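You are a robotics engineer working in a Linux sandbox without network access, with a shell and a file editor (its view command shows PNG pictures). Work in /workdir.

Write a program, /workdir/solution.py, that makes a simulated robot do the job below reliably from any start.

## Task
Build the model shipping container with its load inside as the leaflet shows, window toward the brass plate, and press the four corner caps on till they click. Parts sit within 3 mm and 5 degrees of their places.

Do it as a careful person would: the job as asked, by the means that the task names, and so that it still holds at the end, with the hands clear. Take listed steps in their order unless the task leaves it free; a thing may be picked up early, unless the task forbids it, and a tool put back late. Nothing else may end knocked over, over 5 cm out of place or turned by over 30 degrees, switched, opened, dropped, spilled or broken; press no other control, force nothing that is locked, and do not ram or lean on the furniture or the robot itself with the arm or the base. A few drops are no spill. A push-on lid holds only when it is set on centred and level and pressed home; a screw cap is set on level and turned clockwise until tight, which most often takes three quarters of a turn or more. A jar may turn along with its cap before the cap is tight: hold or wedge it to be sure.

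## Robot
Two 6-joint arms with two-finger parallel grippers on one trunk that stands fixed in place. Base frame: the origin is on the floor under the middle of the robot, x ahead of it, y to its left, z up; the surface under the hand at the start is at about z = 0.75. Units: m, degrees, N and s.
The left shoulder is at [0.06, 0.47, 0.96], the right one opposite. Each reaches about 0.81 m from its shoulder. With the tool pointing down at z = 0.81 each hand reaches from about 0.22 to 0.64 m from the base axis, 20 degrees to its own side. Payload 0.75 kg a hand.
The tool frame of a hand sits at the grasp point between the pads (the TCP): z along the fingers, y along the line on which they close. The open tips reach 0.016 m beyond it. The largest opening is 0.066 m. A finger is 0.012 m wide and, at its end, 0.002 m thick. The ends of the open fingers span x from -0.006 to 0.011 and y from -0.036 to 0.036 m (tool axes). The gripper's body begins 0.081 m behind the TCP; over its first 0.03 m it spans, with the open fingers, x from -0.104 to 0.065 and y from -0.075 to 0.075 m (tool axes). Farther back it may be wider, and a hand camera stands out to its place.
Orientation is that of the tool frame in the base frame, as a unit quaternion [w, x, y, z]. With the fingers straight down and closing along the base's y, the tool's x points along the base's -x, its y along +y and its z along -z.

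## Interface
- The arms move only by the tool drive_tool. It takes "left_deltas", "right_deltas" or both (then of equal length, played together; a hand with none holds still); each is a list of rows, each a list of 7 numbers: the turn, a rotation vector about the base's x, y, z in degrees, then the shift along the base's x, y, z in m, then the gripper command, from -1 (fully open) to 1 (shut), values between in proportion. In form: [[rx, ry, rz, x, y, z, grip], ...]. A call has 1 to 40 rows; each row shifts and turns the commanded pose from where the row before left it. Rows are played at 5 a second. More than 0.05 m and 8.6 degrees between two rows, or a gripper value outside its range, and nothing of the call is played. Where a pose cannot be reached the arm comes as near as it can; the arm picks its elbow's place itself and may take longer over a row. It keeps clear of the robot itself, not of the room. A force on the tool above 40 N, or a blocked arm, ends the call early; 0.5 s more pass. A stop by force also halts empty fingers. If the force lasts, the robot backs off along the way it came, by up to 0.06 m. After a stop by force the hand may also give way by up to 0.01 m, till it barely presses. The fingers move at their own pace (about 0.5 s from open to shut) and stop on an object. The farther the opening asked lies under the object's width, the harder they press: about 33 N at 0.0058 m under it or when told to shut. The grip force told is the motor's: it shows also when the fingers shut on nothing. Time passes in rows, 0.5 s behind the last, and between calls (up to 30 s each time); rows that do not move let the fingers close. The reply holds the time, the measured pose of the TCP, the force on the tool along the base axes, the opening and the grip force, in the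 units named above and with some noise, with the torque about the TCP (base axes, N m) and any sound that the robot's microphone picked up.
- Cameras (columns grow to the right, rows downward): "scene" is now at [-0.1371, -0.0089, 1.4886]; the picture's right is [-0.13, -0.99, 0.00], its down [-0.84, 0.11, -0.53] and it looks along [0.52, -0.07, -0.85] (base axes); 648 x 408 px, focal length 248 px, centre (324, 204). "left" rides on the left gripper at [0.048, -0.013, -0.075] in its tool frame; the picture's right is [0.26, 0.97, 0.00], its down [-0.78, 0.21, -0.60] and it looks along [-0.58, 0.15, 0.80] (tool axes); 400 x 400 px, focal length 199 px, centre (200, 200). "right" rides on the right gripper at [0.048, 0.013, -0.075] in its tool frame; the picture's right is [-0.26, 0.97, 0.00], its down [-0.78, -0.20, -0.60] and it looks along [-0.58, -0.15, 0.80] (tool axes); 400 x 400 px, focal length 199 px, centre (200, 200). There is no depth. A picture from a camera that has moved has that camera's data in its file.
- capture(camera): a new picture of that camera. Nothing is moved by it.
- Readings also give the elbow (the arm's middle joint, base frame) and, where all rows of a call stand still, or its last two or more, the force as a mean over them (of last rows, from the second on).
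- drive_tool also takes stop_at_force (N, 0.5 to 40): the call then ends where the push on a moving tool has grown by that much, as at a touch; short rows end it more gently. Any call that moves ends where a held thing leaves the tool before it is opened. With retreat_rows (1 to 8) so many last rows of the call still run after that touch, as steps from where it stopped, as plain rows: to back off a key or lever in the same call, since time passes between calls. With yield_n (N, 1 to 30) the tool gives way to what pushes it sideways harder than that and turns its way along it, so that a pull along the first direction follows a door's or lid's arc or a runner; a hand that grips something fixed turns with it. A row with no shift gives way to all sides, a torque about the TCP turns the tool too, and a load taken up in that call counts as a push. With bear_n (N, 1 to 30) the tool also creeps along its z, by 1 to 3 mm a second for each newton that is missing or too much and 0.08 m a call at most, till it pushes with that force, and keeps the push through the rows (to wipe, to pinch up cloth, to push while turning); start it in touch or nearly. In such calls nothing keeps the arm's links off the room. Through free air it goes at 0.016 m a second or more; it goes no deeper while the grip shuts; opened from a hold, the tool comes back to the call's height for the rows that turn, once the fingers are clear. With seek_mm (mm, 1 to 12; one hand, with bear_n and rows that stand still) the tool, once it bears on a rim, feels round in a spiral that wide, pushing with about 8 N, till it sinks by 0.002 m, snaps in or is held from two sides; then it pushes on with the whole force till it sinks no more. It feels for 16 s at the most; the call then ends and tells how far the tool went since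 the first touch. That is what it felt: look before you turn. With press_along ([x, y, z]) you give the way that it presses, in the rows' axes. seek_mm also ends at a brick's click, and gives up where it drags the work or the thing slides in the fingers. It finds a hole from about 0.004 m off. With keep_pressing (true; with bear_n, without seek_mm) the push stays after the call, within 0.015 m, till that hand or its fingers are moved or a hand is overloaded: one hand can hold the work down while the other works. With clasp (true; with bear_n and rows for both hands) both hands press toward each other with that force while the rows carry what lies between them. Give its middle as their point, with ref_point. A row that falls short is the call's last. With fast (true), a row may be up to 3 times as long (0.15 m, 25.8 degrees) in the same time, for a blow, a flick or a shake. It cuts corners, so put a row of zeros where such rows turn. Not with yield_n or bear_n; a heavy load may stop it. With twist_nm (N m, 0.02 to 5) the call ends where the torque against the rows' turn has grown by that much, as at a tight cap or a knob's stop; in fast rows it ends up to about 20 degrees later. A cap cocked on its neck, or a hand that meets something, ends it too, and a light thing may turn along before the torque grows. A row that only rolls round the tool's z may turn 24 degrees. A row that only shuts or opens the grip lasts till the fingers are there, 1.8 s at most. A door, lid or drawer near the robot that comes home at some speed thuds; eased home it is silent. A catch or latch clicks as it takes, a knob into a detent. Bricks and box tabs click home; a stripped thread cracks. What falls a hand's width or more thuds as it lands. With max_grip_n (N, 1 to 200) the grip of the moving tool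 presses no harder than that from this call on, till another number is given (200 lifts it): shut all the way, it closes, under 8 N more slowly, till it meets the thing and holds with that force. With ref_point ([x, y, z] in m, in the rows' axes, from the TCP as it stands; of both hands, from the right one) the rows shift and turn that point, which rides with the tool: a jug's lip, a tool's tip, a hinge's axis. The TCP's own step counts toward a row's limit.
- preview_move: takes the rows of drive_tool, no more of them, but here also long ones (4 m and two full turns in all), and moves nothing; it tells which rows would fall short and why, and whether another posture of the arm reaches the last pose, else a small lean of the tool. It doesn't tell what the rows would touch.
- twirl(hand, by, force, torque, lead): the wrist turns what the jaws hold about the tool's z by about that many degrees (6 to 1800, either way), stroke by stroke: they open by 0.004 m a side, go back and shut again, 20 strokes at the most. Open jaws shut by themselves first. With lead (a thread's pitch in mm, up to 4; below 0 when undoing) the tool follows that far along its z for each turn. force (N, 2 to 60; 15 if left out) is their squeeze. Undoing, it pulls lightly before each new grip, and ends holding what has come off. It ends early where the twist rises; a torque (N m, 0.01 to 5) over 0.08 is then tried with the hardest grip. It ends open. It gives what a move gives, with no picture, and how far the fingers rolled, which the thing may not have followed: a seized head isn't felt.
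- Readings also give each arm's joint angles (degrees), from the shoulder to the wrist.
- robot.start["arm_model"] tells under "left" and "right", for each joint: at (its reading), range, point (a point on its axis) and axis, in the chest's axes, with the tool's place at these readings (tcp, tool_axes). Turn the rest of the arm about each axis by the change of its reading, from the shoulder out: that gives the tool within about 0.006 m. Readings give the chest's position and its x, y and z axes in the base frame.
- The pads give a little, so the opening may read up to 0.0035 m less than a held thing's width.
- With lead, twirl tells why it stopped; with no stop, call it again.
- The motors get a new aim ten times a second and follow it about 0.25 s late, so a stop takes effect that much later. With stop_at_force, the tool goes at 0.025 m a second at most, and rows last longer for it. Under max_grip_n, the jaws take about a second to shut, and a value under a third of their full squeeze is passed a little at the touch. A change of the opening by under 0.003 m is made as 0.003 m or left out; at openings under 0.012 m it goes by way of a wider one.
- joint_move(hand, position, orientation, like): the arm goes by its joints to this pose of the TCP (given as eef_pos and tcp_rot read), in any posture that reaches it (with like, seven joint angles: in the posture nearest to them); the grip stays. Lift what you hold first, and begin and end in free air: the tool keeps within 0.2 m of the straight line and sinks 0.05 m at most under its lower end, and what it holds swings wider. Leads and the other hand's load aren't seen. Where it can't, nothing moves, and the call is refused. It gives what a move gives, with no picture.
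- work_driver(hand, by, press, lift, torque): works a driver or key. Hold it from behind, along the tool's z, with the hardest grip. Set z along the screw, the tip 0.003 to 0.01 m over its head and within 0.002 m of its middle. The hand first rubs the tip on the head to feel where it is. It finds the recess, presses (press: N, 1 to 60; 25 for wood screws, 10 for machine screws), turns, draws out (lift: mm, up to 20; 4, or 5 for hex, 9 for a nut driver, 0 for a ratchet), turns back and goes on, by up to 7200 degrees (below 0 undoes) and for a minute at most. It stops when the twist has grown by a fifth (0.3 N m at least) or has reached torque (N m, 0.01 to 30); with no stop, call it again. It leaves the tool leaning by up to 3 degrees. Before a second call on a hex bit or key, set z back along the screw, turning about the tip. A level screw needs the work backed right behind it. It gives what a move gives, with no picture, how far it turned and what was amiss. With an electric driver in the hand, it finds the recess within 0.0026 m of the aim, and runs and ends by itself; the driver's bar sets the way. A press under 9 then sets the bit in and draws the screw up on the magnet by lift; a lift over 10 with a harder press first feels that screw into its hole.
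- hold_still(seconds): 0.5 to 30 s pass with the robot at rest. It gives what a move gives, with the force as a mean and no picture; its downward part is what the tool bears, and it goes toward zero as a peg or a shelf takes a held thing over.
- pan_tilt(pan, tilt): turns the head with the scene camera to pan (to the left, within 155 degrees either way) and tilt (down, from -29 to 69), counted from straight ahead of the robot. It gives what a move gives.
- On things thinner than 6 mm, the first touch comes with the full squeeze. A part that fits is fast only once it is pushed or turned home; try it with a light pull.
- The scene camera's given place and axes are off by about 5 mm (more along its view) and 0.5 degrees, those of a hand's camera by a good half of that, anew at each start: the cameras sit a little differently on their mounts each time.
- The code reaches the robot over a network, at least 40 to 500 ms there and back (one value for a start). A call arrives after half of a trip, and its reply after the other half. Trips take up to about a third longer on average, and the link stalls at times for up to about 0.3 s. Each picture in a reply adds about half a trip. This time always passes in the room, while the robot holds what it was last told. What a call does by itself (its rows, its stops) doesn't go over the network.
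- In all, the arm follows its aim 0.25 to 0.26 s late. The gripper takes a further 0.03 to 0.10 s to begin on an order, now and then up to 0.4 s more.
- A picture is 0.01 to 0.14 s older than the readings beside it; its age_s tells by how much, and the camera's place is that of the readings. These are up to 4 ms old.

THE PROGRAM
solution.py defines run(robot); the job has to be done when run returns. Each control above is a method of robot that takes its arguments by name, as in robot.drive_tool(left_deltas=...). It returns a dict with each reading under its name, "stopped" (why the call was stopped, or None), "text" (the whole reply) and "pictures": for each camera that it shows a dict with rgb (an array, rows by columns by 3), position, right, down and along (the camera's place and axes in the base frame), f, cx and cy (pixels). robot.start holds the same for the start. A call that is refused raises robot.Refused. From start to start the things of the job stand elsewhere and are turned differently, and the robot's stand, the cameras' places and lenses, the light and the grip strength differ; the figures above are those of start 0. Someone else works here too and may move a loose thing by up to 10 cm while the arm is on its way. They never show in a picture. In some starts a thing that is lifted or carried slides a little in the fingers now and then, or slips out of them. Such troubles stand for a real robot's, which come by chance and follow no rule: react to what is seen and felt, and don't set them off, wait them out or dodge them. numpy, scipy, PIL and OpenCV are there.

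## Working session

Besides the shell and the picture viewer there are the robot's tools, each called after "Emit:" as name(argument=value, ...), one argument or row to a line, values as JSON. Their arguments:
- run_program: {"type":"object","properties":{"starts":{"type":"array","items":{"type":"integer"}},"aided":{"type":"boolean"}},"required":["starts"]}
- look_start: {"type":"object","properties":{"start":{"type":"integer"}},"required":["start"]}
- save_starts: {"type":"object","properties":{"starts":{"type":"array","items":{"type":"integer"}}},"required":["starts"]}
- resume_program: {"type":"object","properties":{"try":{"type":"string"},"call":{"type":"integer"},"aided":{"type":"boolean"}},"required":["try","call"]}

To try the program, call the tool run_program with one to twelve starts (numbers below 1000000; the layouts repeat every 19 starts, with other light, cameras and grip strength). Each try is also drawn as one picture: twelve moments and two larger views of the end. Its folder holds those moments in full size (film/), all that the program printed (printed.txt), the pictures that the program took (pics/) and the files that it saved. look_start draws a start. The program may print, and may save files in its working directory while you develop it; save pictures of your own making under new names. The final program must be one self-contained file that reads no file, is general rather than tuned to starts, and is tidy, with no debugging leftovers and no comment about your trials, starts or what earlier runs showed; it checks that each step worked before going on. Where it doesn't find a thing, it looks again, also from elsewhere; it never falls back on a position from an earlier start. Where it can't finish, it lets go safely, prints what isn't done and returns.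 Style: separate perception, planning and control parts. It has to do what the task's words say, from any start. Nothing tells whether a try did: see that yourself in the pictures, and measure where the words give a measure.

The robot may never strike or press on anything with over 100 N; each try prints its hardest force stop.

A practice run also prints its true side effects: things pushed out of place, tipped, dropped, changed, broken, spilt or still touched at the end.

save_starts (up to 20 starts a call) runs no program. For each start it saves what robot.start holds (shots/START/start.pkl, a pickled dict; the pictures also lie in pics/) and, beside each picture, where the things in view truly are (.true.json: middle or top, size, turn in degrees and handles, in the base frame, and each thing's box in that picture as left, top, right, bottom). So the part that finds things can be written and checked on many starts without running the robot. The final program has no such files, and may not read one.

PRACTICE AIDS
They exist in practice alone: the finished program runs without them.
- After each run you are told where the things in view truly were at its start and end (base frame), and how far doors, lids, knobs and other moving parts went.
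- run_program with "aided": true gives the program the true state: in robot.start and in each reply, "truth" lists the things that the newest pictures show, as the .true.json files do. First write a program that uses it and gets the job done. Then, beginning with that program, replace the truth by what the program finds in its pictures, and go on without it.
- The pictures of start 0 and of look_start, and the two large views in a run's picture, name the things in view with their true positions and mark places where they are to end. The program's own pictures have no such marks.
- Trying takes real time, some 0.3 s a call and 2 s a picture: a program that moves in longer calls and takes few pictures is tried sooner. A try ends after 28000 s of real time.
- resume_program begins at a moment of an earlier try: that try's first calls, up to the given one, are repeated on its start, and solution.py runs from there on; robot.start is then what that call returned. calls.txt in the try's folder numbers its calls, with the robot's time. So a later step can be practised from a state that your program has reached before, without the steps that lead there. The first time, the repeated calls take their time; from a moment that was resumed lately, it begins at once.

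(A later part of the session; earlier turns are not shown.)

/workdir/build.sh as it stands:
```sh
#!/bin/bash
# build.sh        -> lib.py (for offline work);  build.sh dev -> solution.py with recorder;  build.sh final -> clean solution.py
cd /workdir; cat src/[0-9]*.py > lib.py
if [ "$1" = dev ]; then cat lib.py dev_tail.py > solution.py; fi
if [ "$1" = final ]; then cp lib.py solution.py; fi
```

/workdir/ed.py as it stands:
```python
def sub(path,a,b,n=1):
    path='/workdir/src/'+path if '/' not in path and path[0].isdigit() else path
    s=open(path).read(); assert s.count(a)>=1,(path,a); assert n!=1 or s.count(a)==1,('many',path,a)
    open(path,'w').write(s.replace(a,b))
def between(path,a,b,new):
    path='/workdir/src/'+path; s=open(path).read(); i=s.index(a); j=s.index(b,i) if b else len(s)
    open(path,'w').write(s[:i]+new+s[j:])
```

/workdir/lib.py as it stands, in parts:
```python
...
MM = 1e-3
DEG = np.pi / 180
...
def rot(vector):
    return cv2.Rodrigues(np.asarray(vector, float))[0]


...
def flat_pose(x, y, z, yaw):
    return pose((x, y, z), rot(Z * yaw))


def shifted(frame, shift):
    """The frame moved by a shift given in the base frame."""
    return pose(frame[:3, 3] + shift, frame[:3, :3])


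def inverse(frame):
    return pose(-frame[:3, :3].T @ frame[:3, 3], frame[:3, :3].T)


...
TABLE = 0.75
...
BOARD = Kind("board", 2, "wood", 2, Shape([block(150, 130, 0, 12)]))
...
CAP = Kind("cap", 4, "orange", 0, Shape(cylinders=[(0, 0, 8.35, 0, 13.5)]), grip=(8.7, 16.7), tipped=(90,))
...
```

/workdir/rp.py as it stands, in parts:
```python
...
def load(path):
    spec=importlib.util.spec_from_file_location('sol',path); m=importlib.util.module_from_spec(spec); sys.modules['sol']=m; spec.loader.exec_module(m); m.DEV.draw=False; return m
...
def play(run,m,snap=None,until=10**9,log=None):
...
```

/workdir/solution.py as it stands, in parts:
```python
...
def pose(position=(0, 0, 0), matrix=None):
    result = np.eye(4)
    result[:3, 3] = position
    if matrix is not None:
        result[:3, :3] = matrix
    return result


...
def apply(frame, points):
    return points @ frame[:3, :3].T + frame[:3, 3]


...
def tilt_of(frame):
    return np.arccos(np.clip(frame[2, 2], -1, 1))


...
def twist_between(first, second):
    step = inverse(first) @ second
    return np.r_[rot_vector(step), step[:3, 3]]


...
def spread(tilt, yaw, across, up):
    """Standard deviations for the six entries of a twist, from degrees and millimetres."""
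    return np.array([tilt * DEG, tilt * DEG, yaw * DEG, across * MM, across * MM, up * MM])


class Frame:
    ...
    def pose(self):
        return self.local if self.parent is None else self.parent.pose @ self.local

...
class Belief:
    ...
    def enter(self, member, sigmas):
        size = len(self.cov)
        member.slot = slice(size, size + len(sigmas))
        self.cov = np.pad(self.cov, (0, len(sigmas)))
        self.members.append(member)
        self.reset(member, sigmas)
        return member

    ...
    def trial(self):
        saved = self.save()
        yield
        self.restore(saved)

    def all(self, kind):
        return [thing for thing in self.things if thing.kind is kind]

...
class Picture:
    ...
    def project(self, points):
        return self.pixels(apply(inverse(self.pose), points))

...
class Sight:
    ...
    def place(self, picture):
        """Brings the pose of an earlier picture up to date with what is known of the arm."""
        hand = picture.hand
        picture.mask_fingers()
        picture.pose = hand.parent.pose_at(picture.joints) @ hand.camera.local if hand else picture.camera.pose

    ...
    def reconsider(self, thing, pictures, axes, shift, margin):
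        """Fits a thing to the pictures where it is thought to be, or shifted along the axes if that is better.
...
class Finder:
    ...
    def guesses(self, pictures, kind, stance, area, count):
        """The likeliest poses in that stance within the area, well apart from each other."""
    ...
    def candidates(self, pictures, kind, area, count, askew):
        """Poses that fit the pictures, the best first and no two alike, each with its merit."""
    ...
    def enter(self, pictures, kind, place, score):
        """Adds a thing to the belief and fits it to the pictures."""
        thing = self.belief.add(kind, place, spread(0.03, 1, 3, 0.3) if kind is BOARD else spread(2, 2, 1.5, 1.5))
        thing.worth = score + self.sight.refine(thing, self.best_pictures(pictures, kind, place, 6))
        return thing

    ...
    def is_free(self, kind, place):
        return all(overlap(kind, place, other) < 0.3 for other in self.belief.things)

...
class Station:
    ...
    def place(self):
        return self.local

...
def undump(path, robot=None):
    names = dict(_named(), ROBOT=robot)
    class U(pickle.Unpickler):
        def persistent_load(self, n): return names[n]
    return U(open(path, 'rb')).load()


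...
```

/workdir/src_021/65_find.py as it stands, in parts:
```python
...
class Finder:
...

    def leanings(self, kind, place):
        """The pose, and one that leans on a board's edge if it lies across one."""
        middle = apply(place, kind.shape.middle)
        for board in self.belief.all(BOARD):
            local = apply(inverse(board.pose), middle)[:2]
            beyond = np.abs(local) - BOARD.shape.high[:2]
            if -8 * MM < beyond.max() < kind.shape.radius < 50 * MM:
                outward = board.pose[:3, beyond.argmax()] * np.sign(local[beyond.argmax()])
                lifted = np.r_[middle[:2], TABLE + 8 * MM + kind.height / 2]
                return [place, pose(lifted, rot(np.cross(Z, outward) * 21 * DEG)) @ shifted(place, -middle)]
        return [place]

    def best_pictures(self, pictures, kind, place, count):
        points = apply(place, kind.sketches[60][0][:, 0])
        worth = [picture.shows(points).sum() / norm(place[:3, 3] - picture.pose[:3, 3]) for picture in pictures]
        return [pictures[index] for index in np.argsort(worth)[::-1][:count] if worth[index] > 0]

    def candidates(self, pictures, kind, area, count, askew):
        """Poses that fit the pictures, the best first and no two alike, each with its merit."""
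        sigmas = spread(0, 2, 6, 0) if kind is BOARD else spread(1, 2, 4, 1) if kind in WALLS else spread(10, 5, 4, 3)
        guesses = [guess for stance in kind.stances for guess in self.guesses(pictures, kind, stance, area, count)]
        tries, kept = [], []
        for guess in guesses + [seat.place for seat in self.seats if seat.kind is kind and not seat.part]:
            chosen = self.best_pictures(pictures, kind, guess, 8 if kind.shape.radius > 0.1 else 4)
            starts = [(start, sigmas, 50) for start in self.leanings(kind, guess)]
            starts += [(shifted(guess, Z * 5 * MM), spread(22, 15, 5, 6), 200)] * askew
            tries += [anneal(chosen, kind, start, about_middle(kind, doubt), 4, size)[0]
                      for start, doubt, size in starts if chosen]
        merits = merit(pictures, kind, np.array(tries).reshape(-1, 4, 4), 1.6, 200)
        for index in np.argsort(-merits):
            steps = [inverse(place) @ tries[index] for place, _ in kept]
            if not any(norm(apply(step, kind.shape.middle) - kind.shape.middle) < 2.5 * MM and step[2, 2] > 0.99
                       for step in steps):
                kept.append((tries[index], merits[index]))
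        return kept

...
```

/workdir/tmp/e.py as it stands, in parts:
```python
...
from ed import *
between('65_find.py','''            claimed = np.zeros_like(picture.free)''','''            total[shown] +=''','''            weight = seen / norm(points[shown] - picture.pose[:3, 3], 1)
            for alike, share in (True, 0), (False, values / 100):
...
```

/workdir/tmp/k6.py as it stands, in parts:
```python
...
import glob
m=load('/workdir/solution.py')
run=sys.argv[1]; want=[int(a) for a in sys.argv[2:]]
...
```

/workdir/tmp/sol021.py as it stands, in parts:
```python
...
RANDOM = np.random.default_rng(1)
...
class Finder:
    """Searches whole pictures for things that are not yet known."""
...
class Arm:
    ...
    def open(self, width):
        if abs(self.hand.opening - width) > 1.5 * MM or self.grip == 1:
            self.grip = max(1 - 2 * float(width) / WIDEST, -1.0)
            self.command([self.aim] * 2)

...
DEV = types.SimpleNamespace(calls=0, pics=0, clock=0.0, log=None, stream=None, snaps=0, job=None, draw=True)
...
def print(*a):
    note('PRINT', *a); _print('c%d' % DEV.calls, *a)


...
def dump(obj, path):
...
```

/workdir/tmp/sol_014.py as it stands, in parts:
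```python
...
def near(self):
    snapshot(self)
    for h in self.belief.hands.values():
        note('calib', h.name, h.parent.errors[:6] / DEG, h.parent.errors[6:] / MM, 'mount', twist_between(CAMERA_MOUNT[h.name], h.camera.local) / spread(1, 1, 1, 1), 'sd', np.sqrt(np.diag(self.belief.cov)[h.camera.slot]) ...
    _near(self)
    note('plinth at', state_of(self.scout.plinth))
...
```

View /workdir/tmp/b.png

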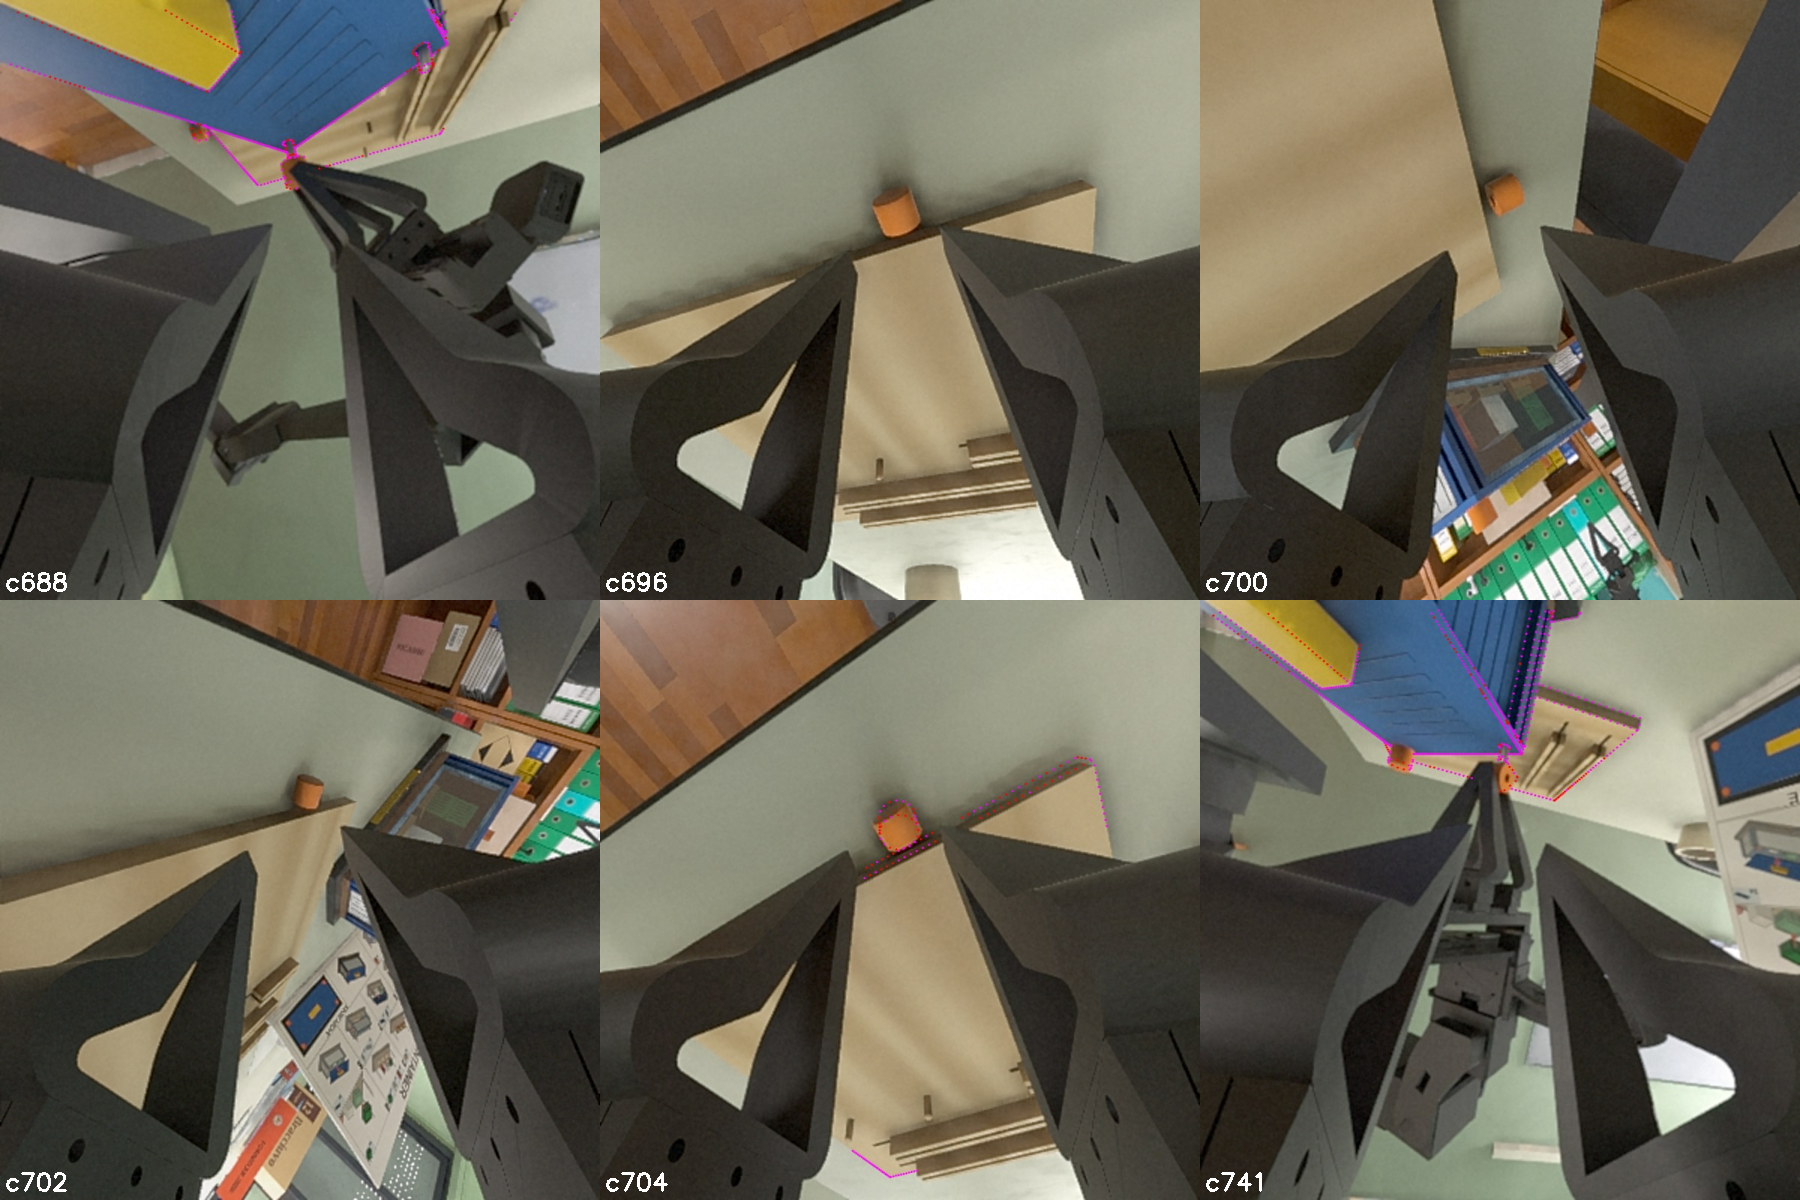

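View /workdir/tmp/a.png

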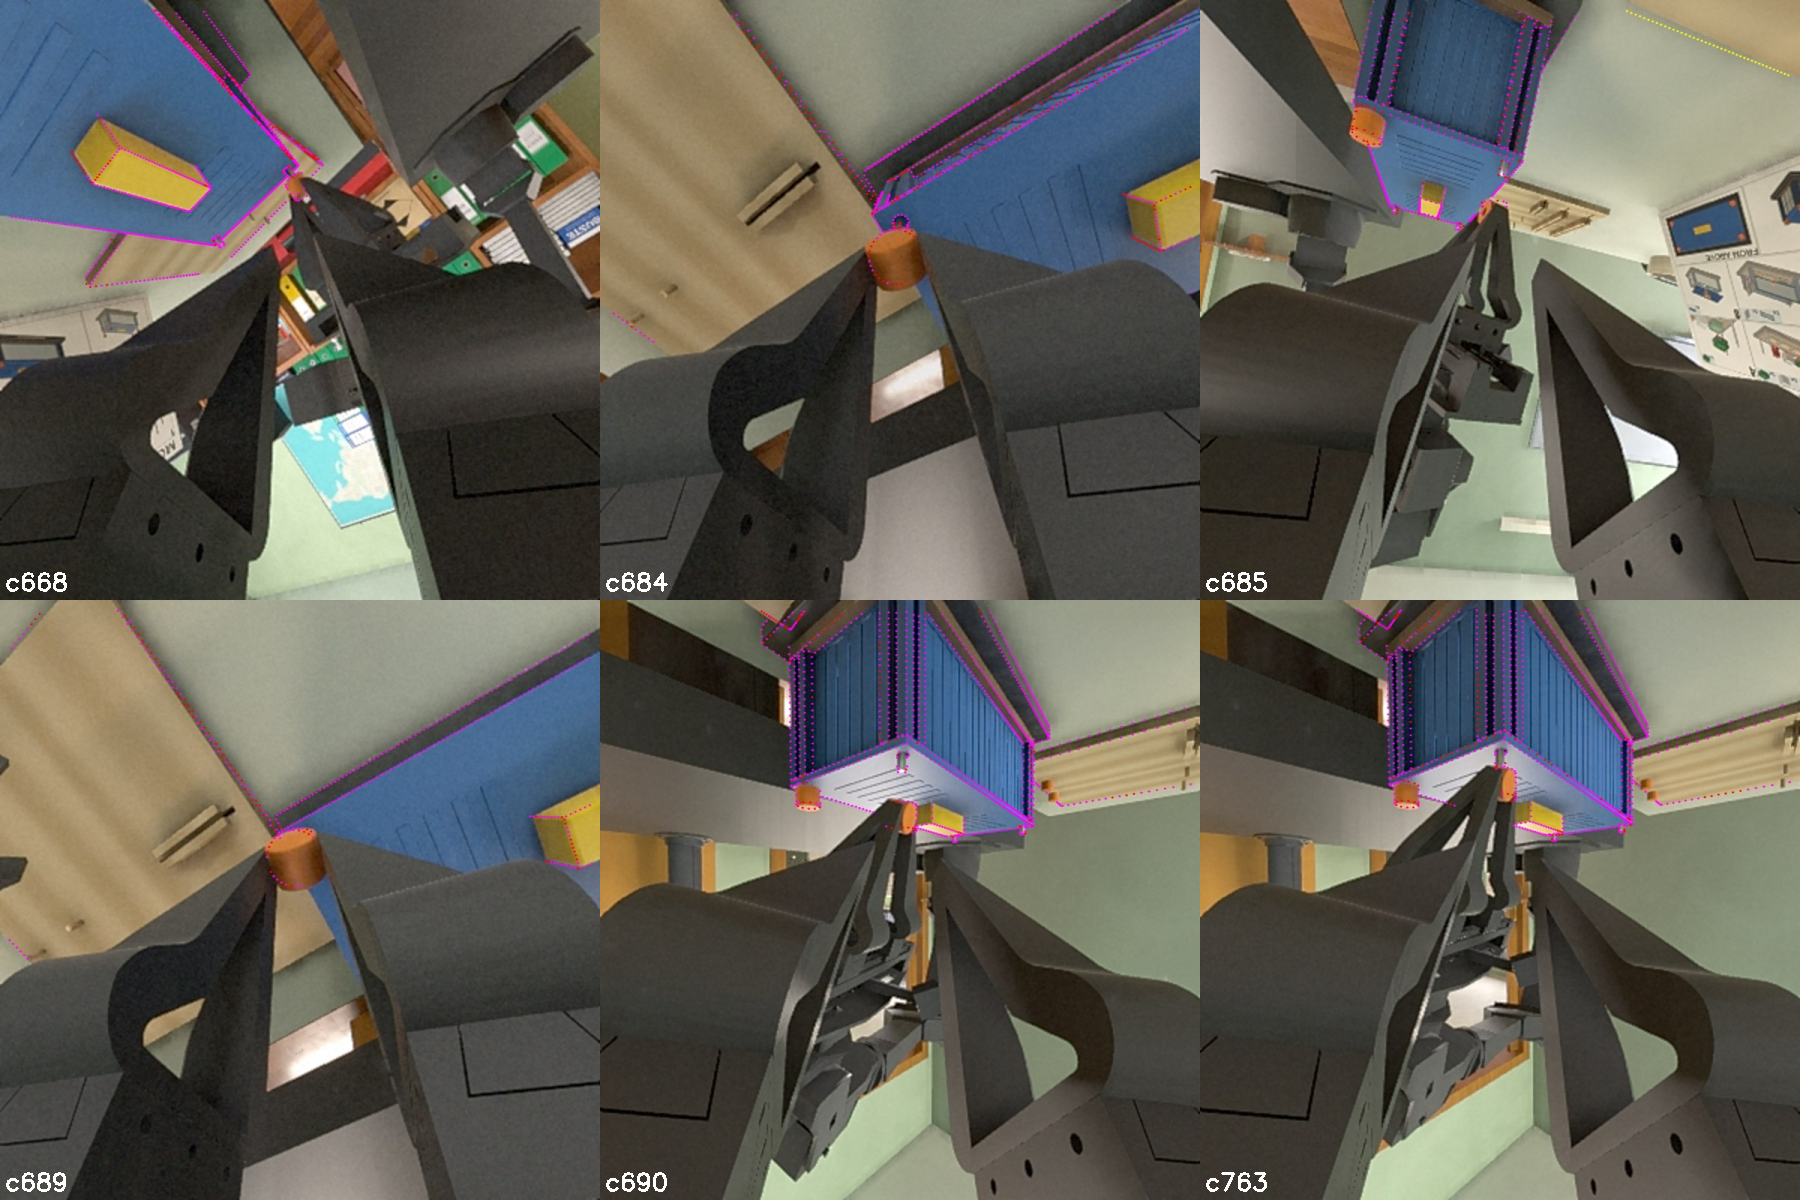

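```bash
cd /workdir && grep -c "found cap" runs/021_*/log.txt | tr '\n' ' '; for f in runs/021_*/log.txt; do echo $f; grep "found cap\|move cap" $f | cut -c1-90 | awk '{printf "%s %s %s | ", $1, $4, substr($0, index($0,"cap")+4)} END{print ""}' | sed 's/  */ /g' | cut -c1-1500; done
```

```text
runs/021_start52/log.txt:9 runs/021_start53/log.txt:8 runs/021_start54/log.txt:16 runs/021_start55/log.txt:4 runs/021_start56/log.txt:4 runs/021_start57/log.txt:5 runs/021_start58/log.txt:4 runs/021_start59/log.txt:4 runs/021_start60/log.txt:5 runs/021_start61/log.txt:4 runs/021_start62/log.txt:5 runs/021_start63/log.txt:4 runs/021_start52/log.txt
c49 found 0.860 0.973 [ 0.35 -0.281 0.769] 0.015 | c49 found 0.798 0.958 [0.464 0.348 0.768] 0.018 | c49 found 0.798 0.855 [ 0.411 -0.416 0.757] 179.979 | c49 found 0.789 0.880 [ 0.362 -0.397 0.758] 90.021 | c650 move right [ 0.35 -0.281 0.769] 0.025 True | c661 found 0.452 0.656 [ 0.28 -0.04 0.87] 179.983 | c674 found 0.969 0.889 [ 0.345 -0.451 0.758] 90.010 | c680 found 1.103 0.944 [ 0.345 -0.451 0.758] 89.948 | c686 found 1.114 0.939 [ 0.411 -0.417 0.757] 179.979 | c692 found 1.055 0.934 [ 0.362 -0.398 0.758] 89.946 | c692 move right [ 0.345 -0.451 0.758] 89.930 True | c713 move right [ 0.411 -0.417 0.757] 179.974 False | c728 move right [ 0.441 -0.42 0.758] 90.000 True | c732 move right [ 0.362 -0.398 0.759] 89.932 True | c752 move right [ 0.442 -0.417 0.758] 89.971 True | c773 move left [0.464 0.348 0.768] 0.018 True | 
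runs/021_start53/log.txt
c49 found 1.010 0.954 [ 0.36 -0.358 0.769] 0.011 | c49 found 1.001 0.955 [0.436 0.237 0.769] 0.026 | c49 found 0.846 0.918 [ 0.425 -0.496 0.758] 90.067 | c49 found 0.810 0.911 [ 0.313 -0.299 0.758] 89.960 | c612 move right [ 0.36 -0.358 0.769] 0.016 True | c633 move left [0.436 0.237 0.769] 0.033 True | c665 found 1.007 0.947 [ 0.424 -0.496 0.758] 89.960 | c671 found 0.937 0.688 [ 0.313 -0.298 0.757] 0.142 | c671 move right [ 0.424 -0.496 0.758] 89.960 True | c692 move right [ 0.313 -0.298 0.757] 0.143 True | c702 found 0.947 0.655 [ 0.31 -0.298 0.755] 13.594 | c702 move right [ 0.31 -0.298 0.755] 13.594 True | c1001 move right [ 0.307 -0.522 0.757] 0.483 True | c1010 found 1.105 0.956 [ 0.306 -0.522 0.758] 89.956 | c1010 move right [ 0.306 -0.522 0.758] 89.956 True | 
runs/021_start54/log.txt
c49 found 0.889 0.909 [ 0.372 -0.413 0.769] 0.014 | c49 found 0.897 0.899 [ 0.332 -0.451 0.757] 179.991 | c49 found 0.726 0.962 [0.439 0.302 0.769] 0.004 | c56 found 0.729 0.729 [ 0.319 -0.325 0.758] 89.955 | c98 found 0.895 0.778 [ 0.316 -0.325 0.756] 25.977 | c104 found 0.793 0.522 [ 0.318 -0.324 0.766] 52.165 | c118 found 0.606 0.875 [ 0.318 -0.326 0.757] 0.029 | c144 found 0.639 0.551 [ 0.319 -0.325 0.761] 59.892 | c755 move right [ 0.372 -0.414 0.769] 0.063 True | c776 move left [0.439 0.302 0.769] 0.013 True | c805 found 1.138 0.936 [ 0.332 -0.451 0.757] 179.990 | c805 move right [ 0.319 -0.325 0.761] 60.078 True | c820 found 0.889 0.690 [ 0.318 -0.326 0.759] 24.823 | c826 found 0.781 0.476 [ 0.319 -0.326 0.763] 68.390 | c838 found 0.822 0.538 [ 0.319 -0.326 0.758] 90.033 | c844 found 0.705 0.478 [ 0.32 -0.326 0.759] 90.034 | c854 found 0.969 0.812 [ 0.319 -0.327 0.764] 13.619 | c866 found 1.067 0.875 [ 0.318 -0.326 0.758] 14.730 | c872 found 0.794 0.738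 [ 0.318 -0.326 0.758] 16.173 | c872 move right [ 0.332 -0.451 0.757] 179.984 False | c886 move right [ 0.411 -0.275 0.77 ] 90.110 True | c890 move right [ 0.411 -0.273 0.77 ] 89.968 True | 
runs/021_start55/log.txt
c49 found 0.979 0.958 [ 0.354 -0.385 0.769] 0.012 | c49 found 0.965 0.943 [ 0.336 -0.259 0.757] 0.006 | c49 found 0.941 0.901 [ 0.456 -0.317 0.769] 0.022 | c49 found 0.775 0.939 [0.504 0.2 0.769] 0.002 | c641 move right [ 0.354 -0.385 0.769] 0.003 True | c663 move left [0.504 0.2 0.769] 0.011 True | c687 move right [ 0.336 -0.259 0.757] 0.041 True | c708 move right [ 0.455 -0.317 0.769] 0.017 True | 
runs/021_start56/log.txt
c49 found 1.066 0.936 [ 0.316 -0.322 0.769] 0.029 | c49 found 1.002 0.872 [0.378 0.282 0.769] 0.031 | c49 found 0.847 0.673 [ 0.273 -0.376 0.757] 0.029 | c653 move left [0.379 0.282 0.768] 0.042 True | c701 move right [ 0.316 -0.322 0.769] 0.033 True | c706 move right [ 0.322 -0.322 0.769] 0.018 True | c725 move right [ 0.274 -0.376 0.757] 0.025 True | c735 found 0.955 0.573 [ 0.273 -0.377 0.757] 40.464 | 
runs/021_start57/log.txt
c49 found 1.071 0.948 [0.458 0.252 0.769] 0.006 | c49 found 0.952 0.948 [ 0.392 -0.434 0.769] 0.017 | c49 found 0.933 0.901 [ 0.315 -0.411 0.758] 89.973 | c49 found 0.800 0.890 [ 0.392 -0.328 0.769] 0.039 | c723 move right [ 0.392 -0.328 0.769] 0.060 True | c745 move left [0.458 0.252 0.769] 0.011 True | c766 move right [ 0.392 -0.434 0.769] 0.025 True | c796 found 0.907 0.892 [ 0.315 -0.412 0.758] 89.935 | c796 move right [ 0.315 -0.412 0.758] 89.935 False | c811 move right [ 0.412 -0.415 0.77 ] 90.061 True | 
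runs/021_start58/log.txt
c60 found 1.188 0.935 [ 0.346 -0.363 0.769] 0.007 | c60 found 1.069 0.866 [ 0.391 -0.402 0.769] 0.010 | c60 found 1.058 0.882 [ 0.347 -0.48 0.769] 0.010 | c60 found 0.887 0.966 [0.482 0.251 0.769] 0.011 | c646 move right [ 0.346 -0.363 0.769] 0.021 True | c675 move right [ 0.391 -0.402 0.769] 0.003 True | c696 move right [ 0.346 -0.48 0.769] 0.019 True | c717 move left [0.483 0.251 0.769] 0.015 True | 
runs/021_start59/log.txt
c49 found 1.133 0.935 [0.469 0.347 0.768] 0.030 | c49 found 1.056 0.949 [ 0.348 -0.295 0.768] 0.014 | c49 found 1.094 0.899 [ 0.352 -0.356 0.768] 0.034 | c49 found 1.011 0.901 [ 0.48 -0.373 0.768] 0.013 | c625 move right [ 0.348 -0.295 0.768] 0.024 True | c648 move right [ 0.353 -0.356 0.768] 0.041 True | c677 move right [ 0.48 -0.373 0.768] 0.013 True | c702 move left [0.469 0.347 0.769] 0.034 True | 
runs/021_start60/log.txt
c49 found 1.049 0.960 [ 0.285 -0.461 0.769] 0.009 | c49 found 0.992 0.950 [ 0.297 -0.394 0.769] 0.007 | c49 found 0.915 0.931 [0.384 0.16 0.769] 0.010 | c49 found 0.850 0.643 [ 0.257 -0.552 0.757] 0.050 | c643 move left [0.384 0.161 0.77 ] 0.018 True | c672 move right [ 0.258 -0.552 0.757] 0.051 True | c924 move right [ 0.542 -0.212 0.757] 1.115 True | c935 found 1.138 0.949 [ 0.542 -0.213 0.758] 89.974 | c935 move right [ 0.542 -0.213 0.758] 89.974 False | c950 move right [ 0.382 -0.339 0.77 ] 89.661 True | c970 move right [ 0.285 -0.462 0.769] 0.020 True | c992 move right [ 0.298 -0.394 0.769] 0.019 True | 
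runs/021_start61/log.txt
c49 found 0.925 0.958 [0.422 0.274 0.769] 0.011 | c49 found 0.900 0.963 [ 0.369 -0.278 0.769] 0.011 | c49 found 0.790 0.942 [ 0.385 -0.362 0.769] 0.003 | c49 found 0.773 0.911 [ 0.39 -0.398 0.768] 0.002 | c601 move right [ 0.39 -0.398 0.769] 0.020 True | c626 move left [0.422 0.274 0.769] 0.020 True | c647 move right [ 0.369 -0.279 0.769] 0.041 True | c672 move right [ 0.385 -0.362 0.769] 0.025 True | 
runs/021_start62/log.txt
c49 found 1.087 0.938 [0.424 0.138 0.769] 0.013 | c49 found 1.024 0.965 [ 0.301 -0.54 0.768] 0.016 | c49 found 0.963 0.969 [ 0.414 -0.28 0.757] 179.999 | c49 found 0.964 0.962 [ 0.356 -0.492 0.768] 0.015 | c657 move right [ 0.301 -0.54 0.769] 0.013 True | c692 move left [0.423 0.139 0.769] 0.028 True | c726 found 1.206 0.927 [ 0.414 -0.28 0.757] 179.990 | c726 move right [ 0.356 -0.492 0.769] 0.014 True | c747 move right [ 0.414 -0.28 0.757] 179.988 False | c762 move right [ 0.361 -0.358 0.77 ] 89.848 True | c765 move right [ 0.36 -0.357 0.77 ] 89.968 True | 
runs/021_start63/log.txt
c49 found 1.022 0.972 [ 0.32 -0.449 0.768] 0.012 | c49 found 0.963 0.945 [0.383 0.126 0.769] 0.038 | c49 found 0.832 0.907 [ 0.263 -0.522 0.757] 0.012 | c49 found 0.781 0.767 [ 0.589 -0.573 0.758] 90.041 | 
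```

```bash
cd /workdir && mkdir -p tmp/ins && cat > tmp/k8.py <<'E'
import sys; sys.path.insert(0,'/workdir')
from rp import *
import glob,re,os
m=load(sys.argv[1])
_find=m.Finder.find
def find(self,pictures,kind,wanted,area,askew=False):
    if askew:
        for p in pictures: p.cache={}; p.drawn={}
        m.dump((m.DEV.job,pictures,kind,area),f'tmp/ins/{run[:3]}_{run[9:]}_{m.DEV.calls:04d}_{kind.name[:3]}.pkl')
    return _find(self,pictures,kind,wanted,area,askew)
m.Finder.find=find
for run in sys.argv[2:]:
    snaps=sorted(int(os.path.basename(f)[:4]) for f in glob.glob(f'runs/{run}/snap/*.pkl'))
    founds=sorted({int(l.split()[0][1:]) for l in open(f'runs/{run}/log.txt') if ' found ' in l})
    todo={}
    for c in founds:
        s=max([s for s in snaps if s<c],default=None)
        if s is not None and (c-s<400): todo[s]=c
        elif s is None and c>62: todo[None]=c
    for s,c in todo.items():
        if s is None: m.DEV.calls=m.DEV.pics=0; m.RANDOM.bit_generator.state=np.random.default_rng(1).bit_generator.state
        play(run,m,s,c); print(run,s,c,m.DEV.calls,flush=True)
E
(timeout 550 python3 tmp/k8.py tmp/sol021.py 021_start5{2,3,5,6,7} 021_start62 > tmp/k8a.txt 2>&1 &  timeout 550 python3 tmp/k8.py tmp/sol021.py 021_start5{4,8,9} 021_start6{0,1} > tmp/k8b.txt 2>&1; wait); cat tmp/k8a.txt tmp/k8b.txt | grep -v "^c[0-9]" | tail -40; ls tmp/ins | tr '\n' ' '; du -sh tmp/ins
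```

```text
021_start52 129 137 138
021_start52 528 537 538
021_start52 650 692 693
021_start53 245 253 254
021_start53 657 671 672
021_start53 692 1010 1011
021_start56 283 291 292
021_start56 725 735 736
021_start57 49 186 187
021_start57 789 796 797
021_start62 118 145 146
021_start62 224 232 233
021_start62 718 726 727
021_start54 None 144 145
021_start54 420 448 449
021_start54 474 502 503
021_start54 797 872 873
021_start58 159 168 169
021_start59 135 142 143
021_start59 358 368 369
021_start60 672 935 936
021_start61 211 218 219
021_52_0137_pal.pkl 021_52_0537_doo.pkl 021_52_0661_cap.pkl 021_52_0680_cap.pkl 021_52_0686_cap.pkl 021_52_0692_cap.pkl 021_53_0253_bin.pkl 021_53_0665_cap.pkl 021_53_0671_cap.pkl 021_53_0702_cap.pkl 021_53_1010_cap.pkl 021_54_0062_cap.pkl 021_54_0104_cap.pkl 021_54_0124_cap.pkl 021_54_0144_cap.pkl 021_54_0448_pos.pkl 021_54_0502_pos.pkl 021_54_0805_cap.pkl 021_54_0814_cap.pkl 021_54_0826_cap.pkl 021_54_0844_cap.pkl 021_54_0860_cap.pkl 021_54_0872_cap.pkl 021_56_0291_dru.pkl 021_56_0735_cap.pkl 021_57_0129_pal.pkl 021_57_0135_pal.pkl 021_57_0186_pal.pkl 021_57_0796_cap.pkl 021_58_0168_pal.pkl 021_59_0142_pal.pkl 021_59_0368_pos.pkl 021_60_0935_cap.pkl 021_61_0218_dru.pkl 021_62_0145_pal.pkl 021_62_0232_dru.pkl 021_62_0726_cap.pkl 127M	tmp/ins
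```

```bash
cd /workdir && cat > tmp/k9.py <<'E'
import sys; sys.path.insert(0,'/workdir')
from rp import *
import glob,time
m=load('/workdir/solution.py')
ims=[]
for f in sorted(sum([glob.glob('tmp/ins/*'+a+'*') for a in sys.argv[1:]],[])):
    job,pictures,kind,area=m.undump(f); b=job.belief; sight=job.scout.sight
    before=[x.pose for x in b.all(m.BOARD)]
    t0=time.time()
    for p in pictures: sight.place(p)
    out=[]
    for board,old in zip(b.all(m.BOARD),before):
        fit=sight.reconsider(board,pictures,board.pose,(m.spread(0,2,10,0),m.spread(0.03,0.5,1.5,0.3)),0.03)
        if fit: out.append('%.2f (%5.1f %5.1f %4.1f)'%(fit,*((board.pose-old)[:2,3]*1e3),np.degrees(m.twist_between(old,board.pose)[2])))
    t1=time.time()
    found=job.scout.finder.find(pictures,kind,1,area,True)
    print(f[8:-4],' '.join(out),'|',[(round(x.worth,2),(x.middle*1e3).round(1).tolist(),round(np.degrees(m.tilt_of(x.pose)),1)) for x in found],'%.1f %.1f'%(t1-t0,time.time()-t1),flush=True)
E
./build.sh dev; python3 tmp/k9.py cap
```

```text
021_52_0661_cap 0.91 ( -3.3  15.0  1.2) | [] 0.2 0.2
021_52_0680_cap 0.89 ( -3.6  15.1  1.2) | [(np.float64(2.07), [344.7, -451.1, 758.5], np.float64(89.9))] 0.2 0.4
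021_52_0686_cap 0.80 ( -3.7  15.1  1.2) | [(np.float64(2.08), [411.2, -417.1, 757.1], np.float64(180.0))] 0.2 0.4
021_52_0692_cap 0.83 ( -3.2  14.9  1.1) | [(np.float64(2.02), [362.3, -397.8, 758.5], np.float64(89.9))] 0.2 0.4
021_53_0665_cap 0.93 (  0.0  -0.0 -0.0) | [(np.float64(1.94), [424.3, -495.7, 758.0], np.float64(90.0))] 0.2 0.5
021_53_0671_cap 0.92 (  2.0   0.1 -0.1) | [(np.float64(1.62), [312.3, -297.9, 757.4], np.float64(12.1))] 0.2 0.5
021_53_0702_cap 0.88 (  1.6   0.1 -0.1) | [(np.float64(1.58), [310.5, -298.3, 755.4], np.float64(13.6))] 0.2 0.5
021_53_1010_cap 0.89 (  2.4  -1.4 -0.6) | [(np.float64(2.06), [305.6, -522.4, 758.0], np.float64(90.0))] 0.2 0.4
021_54_0062_cap 0.95 (  7.3  -4.4  0.2) | [(np.float64(1.83), [319.0, -325.9, 756.9], np.float64(0.0))] 0.2 0.3
021_54_0104_cap 0.73 (  7.7   2.8  0.2) | [(np.float64(1.88), [319.1, -326.1, 757.0], np.float64(0.0))] 0.2 0.4
021_54_0124_cap 0.92 (  7.3  -5.4  0.2) | [(np.float64(1.93), [319.0, -326.0, 756.8], np.float64(0.0))] 0.2 0.4
021_54_0144_cap 0.96 (  7.1  -5.3  0.2) | [(np.float64(1.67), [318.6, -326.2, 756.8], np.float64(0.0))] 0.2 0.4
021_54_0805_cap 0.88 ( 11.6  -4.4  0.3) | [(np.float64(2.06), [332.3, -451.0, 757.0], np.float64(180.0))] 0.2 0.4
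021_54_0814_cap 0.94 ( 12.0  -5.1  0.3) | [(np.float64(1.86), [319.0, -326.3, 756.8], np.float64(0.0))] 0.2 0.5
021_54_0826_cap 0.85 ( 12.1  -4.2  0.3) | [(np.float64(2.01), [319.1, -326.0, 756.7], np.float64(0.0))] 0.2 0.4
021_54_0844_cap 0.96 ( 12.1  -4.9  0.3) | [(np.float64(1.91), [319.0, -326.0, 757.0], np.float64(0.0))] 0.2 0.4
021_54_0860_cap 0.92 ( 11.8  -5.4  0.2) | [(np.float64(1.91), [319.1, -326.3, 756.5], np.float64(0.0))] 0.2 0.4
021_54_0872_cap 0.96 ( 11.9  -5.0  0.2) | [(np.float64(1.95), [319.2, -326.3, 756.6], np.float64(0.0))] 0.2 0.4
021_56_0735_cap 0.83 (  3.4  -0.4 -0.2) | [(np.float64(1.57), [272.9, -377.5, 758.3], np.float64(40.9))] 0.2 0.5
021_57_0796_cap 0.90 (  1.5   0.3  0.2) | [(np.float64(1.82), [314.9, -411.6, 758.1], np.float64(89.9))] 0.2 0.3
021_60_0935_cap 0.97 (  0.0   0.0  0.0) | [(np.float64(2.08), [541.7, -213.0, 758.3], np.float64(90.0))] 0.2 0.3
021_62_0726_cap 0.74 ( -0.0   0.0 -0.0) 0.75 ( -0.0  -0.0  0.0) | [(np.float64(2.13), [413.7, -279.5, 756.9], np.float64(180.0))] 0.2 0.4
```

```bash
cd /workdir && cat > tmp/k10.py <<'E'
import sys; sys.path.insert(0,'/workdir')
from rp import *
import glob,time
m=load('/workdir/solution.py')
rows=[]
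for f in sorted(sum([glob.glob('tmp/ins/*'+a+'*') for a in sys.argv[1:]],[])):
    job,pictures,kind,area=m.undump(f); b=job.belief; sight=job.scout.sight; F=job.scout.finder
    for p in pictures: sight.place(p)
    for board in b.all(m.BOARD): sight.reconsider(board,pictures,board.pose,(m.spread(0,2,10,0),m.spread(0.03,0.5,1.5,0.3)),0.03)
    print(f)
    for st in kind.stances: print(' guesses',[((m.apply(g,kind.shape.middle)*1e3).round().tolist(),g[:3,2].round(1).tolist()) for g in F.guesses(pictures,kind,st,area,4)])
    cands=F.candidates(pictures,kind,area,4,True)
    for place,score in cands[:8]:
        with b.trial():
            t=F.enter(pictures,kind,place,score)
            print('  %.2f %.2f'%(score,t.worth-score),(t.middle*1e3).round(1),t.pose[:3,2].round(2),F.is_free(kind,place))
    mid=m.apply(cands[0][0],kind.shape.middle); ims=[]
    for p in pictures:
        x,y=np.int32(p.project(mid)); im=np.pad(p.rgb,((40,40),(40,40),(0,0)))[y+10:y+70,x+10:x+70]; im=cv2.resize((255*(im/255.)**.7).astype(np.uint8),None,fx=8,fy=8,interpolation=cv2.INTER_CUBIC)
        for u,v in (p.project(m.apply(cands[0][0],kind.shape.marks[::2,0]))-(x-30,y-30)+.5)*8: cv2.circle(im,(int(u),int(v)),2,(255,0,255),-1)
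        ims.append(im)
    rows.append(np.hstack(ims))
cv2.imwrite('tmp/a.png',np.vstack(rows)[...,::-1])
E
python3 tmp/k10.py 53_0671 53_0702 56_0735
```

```text
tmp/ins/021_53_0671_cap.pkl
 guesses [([310.0, -300.0, 757.0], [0.0, 0.0, 1.0]), ([315.0, -290.0, 757.0], [0.0, 0.0, 1.0]), ([315.0, -270.0, 757.0], [0.0, 0.0, 1.0])]
 guesses [([310.0, -300.0, 758.0], [-0.2, 1.0, 0.0]), ([315.0, -290.0, 758.0], [0.2, 1.0, 0.0])]
  0.93 0.66 [ 312.7 -297.9  758.4] [ 0.08 -0.12  0.99] False
  0.88 0.51 [ 313.1 -300.5  761.6] [0.03 1.   0.02] False
  0.82 0.53 [ 312.  -300.1  761.7] [0.05 0.98 0.21] False
  0.41 0.00 [ 486.  -124.6  871.3] [0.19 0.05 0.98] False
  0.41 0.00 [ 487.6 -115.7  870.9] [0.15 0.06 0.99] False
  0.37 0.46 [ 315.  -273.4  752.4] [0.04 0.36 0.93] False
  0.32 0.31 [ 313.7 -276.3  757.1] [-0.08 -0.08  0.99] False
tmp/ins/021_53_0702_cap.pkl
 guesses [([310.0, -300.0, 757.0], [0.0, 0.0, 1.0]), ([315.0, -290.0, 757.0], [0.0, 0.0, 1.0])]
 guesses [([310.0, -300.0, 758.0], [-0.2, 1.0, 0.0]), ([310.0, -290.0, 758.0], [-0.2, 1.0, 0.0])]
  0.98 0.57 [ 312.2 -298.5  760.7] [-0.01  0.65  0.76] False
  0.93 0.64 [ 310.6 -298.3  755.4] [ 0.22 -0.15  0.97] False
  0.91 0.65 [ 311.7 -297.2  758.6] [-0.15  0.82 -0.55] False
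  0.90 0.59 [ 311.  -298.1  756.4] [ 0.08 -0.39  0.92] False
  0.85 0.51 [ 312.6 -298.2  761.8] [ 0.01  0.94 -0.34] False
tmp/ins/021_56_0735_cap.pkl
 guesses [([275.0, -380.0, 757.0], [0.0, 0.0, 1.0]), ([265.0, -375.0, 757.0], [0.0, 0.0, 1.0])]
 guesses [([270.0, -375.0, 758.0], [-0.2, 1.0, 0.0]), ([275.0, -385.0, 758.0], [-0.2, 1.0, 0.0]), ([210.0, -365.0, 758.0], [1.0, 0.0, 0.0])]
  0.95 0.69 [ 273.  -377.7  758.5] [-0.07  0.67 -0.74] False
  0.94 0.57 [ 272.7 -376.6  760.4] [ 0.11 -0.62  0.78] False
  0.90 0.61 [ 273.  -377.3  759.8] [ 0.08 -0.54  0.84] False
  0.85 0.63 [ 272.5 -378.9  756.5] [0.13 0.09 0.99] False
  0.84 0.57 [ 272.9 -376.8  759.9] [-0.16  0.94 -0.31] False
  0.77 0.50 [ 275.8 -377.4  763.6] [-0.51  0.08  0.86] False
  0.49 0.38 [ 205.9 -361.6  759.1] [ 0.96  0.   -0.28] False
```

View /workdir/tmp/a.png

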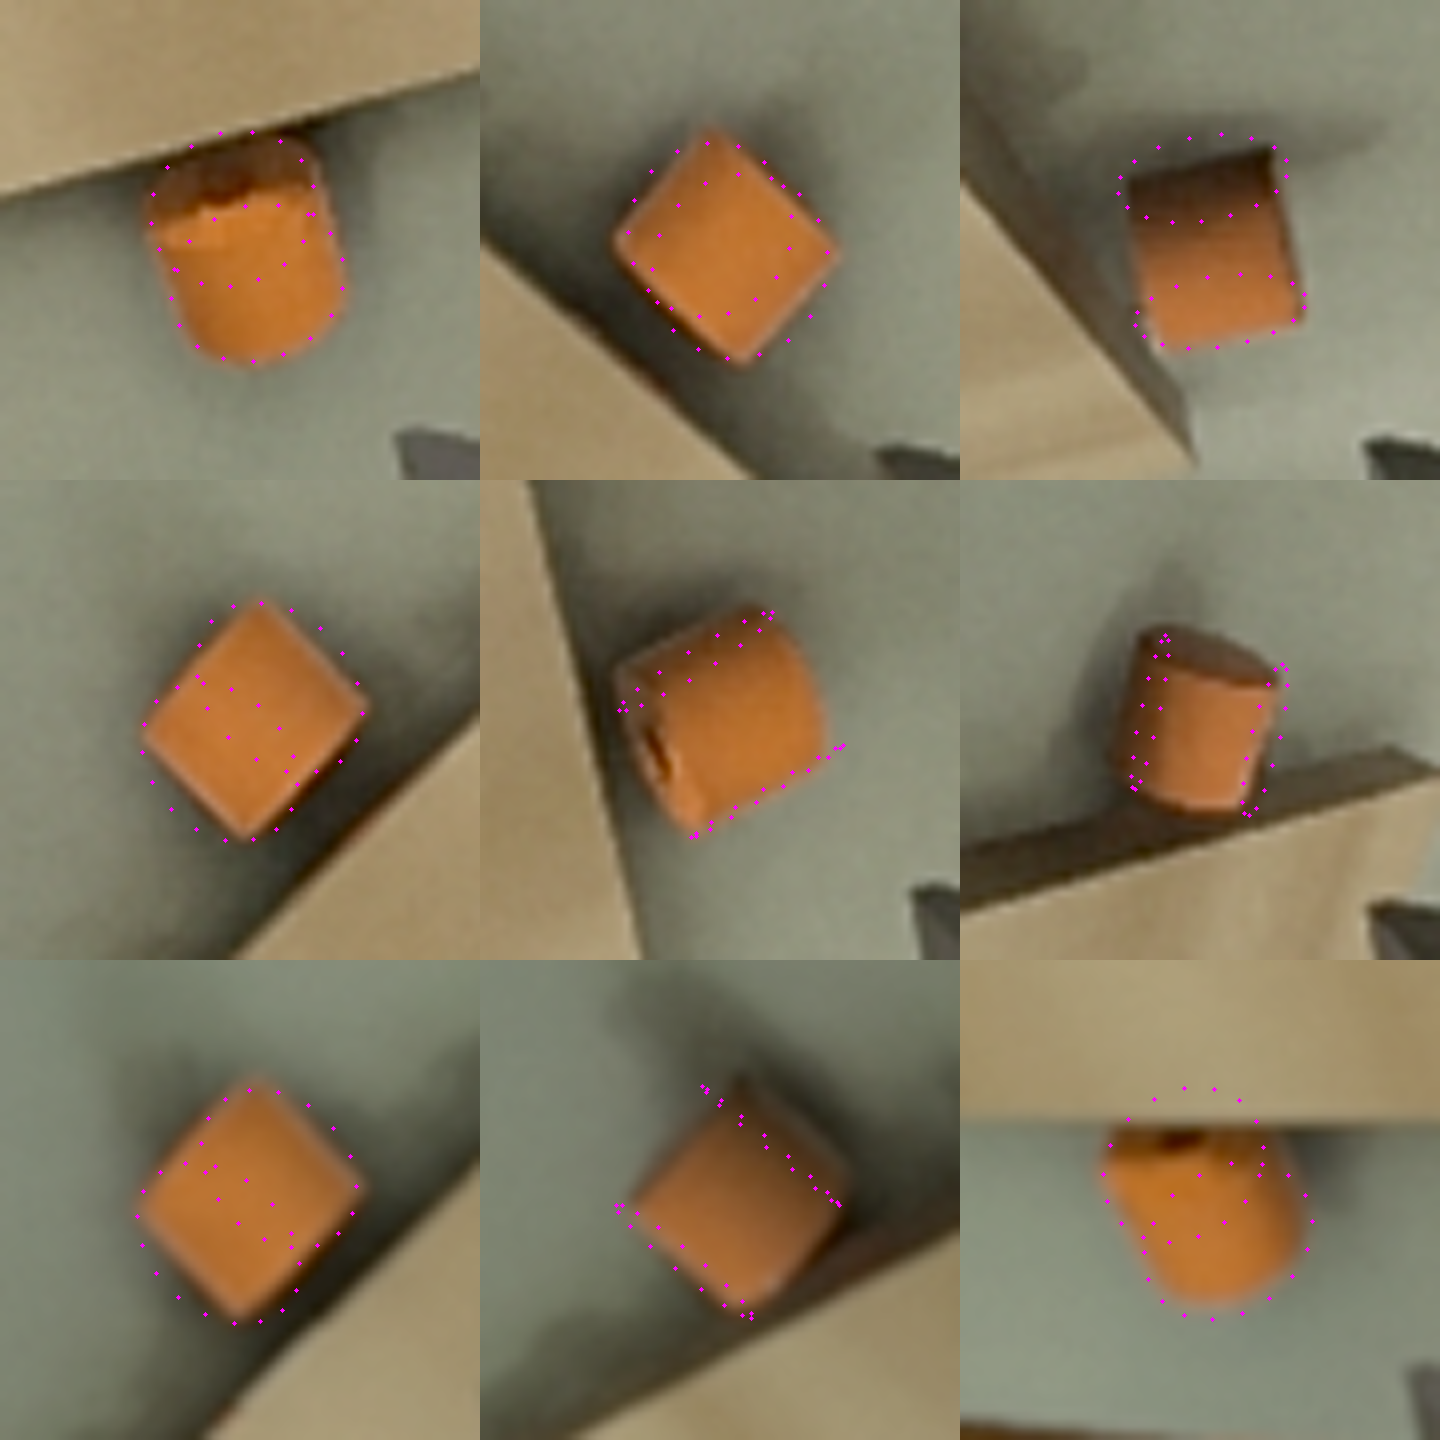

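```bash
cd /workdir && cat tmp/k4.py; python3 - <<'E'
from ed import *
between('65_find.py','    def leanings(','    def best_pictures(','''    def variants(self, kind, place):
        """The pose, the other ways in which a cap may lie there, and one that leans on a board's edge if it is near."""
        middle = apply(place, kind.shape.middle)
        yaws = np.arange(4 if kind is CAP and place[2, 2] < 0.7 else 1) * np.pi / 4
        frames = [flat_pose(*middle, yaw) for yaw in yaws]
        for board in self.belief.all(BOARD):
            local = apply(inverse(board.pose), middle)[:2]
            beyond = np.abs(local) - BOARD.shape.high[:2]
            if -8 * MM < beyond.max() < kind.shape.radius < 50 * MM:
                outward = board.pose[:3, beyond.argmax()] * np.sign(local[beyond.argmax()])
                lifted = np.r_[middle[:2], TABLE + 8 * MM + kind.height / 2]
                frames.append(pose(lifted, rot(np.cross(Z, outward) * 21 * DEG)))
        return [frame @ shifted(place, -middle) for frame in frames]

''')
sub('65_find.py','self.leanings(kind, guess)','self.variants(kind, guess)')
E
./build.sh dev; python3 tmp/k9.py 53_0671 53_0702 56_0735 52_06 57_0796 60_0935 54_0144
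```

```text
"""survey replay with the new models: what is found for door and window"""
import sys,io,re; sys.path.insert(0,'/workdir')
from rp import *
for s in sys.argv[1:]:
    m=load('/workdir/solution.py'); log=io.StringIO(); run='020_start'+s
    m.Scout.refind=lambda self,t:None; m.Scout.search=lambda self,*a,**k:None; m.Job.build=lambda self:None
    job=play(run,m,log=log)
    old=[l for l in open(f'/workdir/runs/{run}/log.txt') if ' found ' in l]
    for k in 'door','window':
        o=[l for l in old if 'found '+k in l][0]; n=[l for l in log.getvalue().splitlines() if 'found '+k in l]
        print(s,re.sub(' +',' ',o.split('found')[1].strip()),'| new',*[re.sub(' +',' ',x.split(k)[1]) for x in n],flush=True)
021_52_0661_cap 0.91 ( -3.3  15.0  1.2) | [] 0.2 0.3
021_52_0680_cap 0.88 ( -3.5  14.9  1.2) | [(np.float64(2.06), [344.8, -451.3, 758.5], np.float64(89.9))] 0.2 0.6
021_52_0686_cap 0.80 ( -3.7  15.1  1.2) | [(np.float64(2.05), [411.1, -417.1, 757.1], np.float64(180.0))] 0.2 0.5
021_52_0692_cap 0.83 ( -3.2  14.8  1.1) | [(np.float64(2.0), [362.2, -397.7, 758.5], np.float64(89.9))] 0.2 0.7
021_53_0671_cap 0.93 (  2.0   0.0 -0.1) | [(np.float64(1.88), [312.5, -298.5, 758.4], np.float64(90.0))] 0.2 0.6
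021_53_0702_cap 0.88 (  1.6   0.1 -0.1) | [(np.float64(1.92), [312.1, -298.3, 758.4], np.float64(90.0))] 0.2 0.5
021_54_0144_cap 0.96 (  7.1  -5.2  0.2) | [(np.float64(1.65), [318.6, -326.2, 756.8], np.float64(0.0))] 0.2 0.5
021_56_0735_cap 0.83 (  3.4  -0.5 -0.2) | [(np.float64(1.74), [272.7, -377.1, 758.2], np.float64(90.0))] 0.2 0.7
021_57_0796_cap 0.90 (  1.5   0.2  0.2) | [(np.float64(1.83), [314.9, -411.6, 758.1], np.float64(89.9))] 0.2 0.5
021_60_0935_cap 0.97 (  0.0   0.0  0.0) | [(np.float64(2.08), [541.7, -212.9, 758.4], np.float64(90.0))] 0.2 0.5
```

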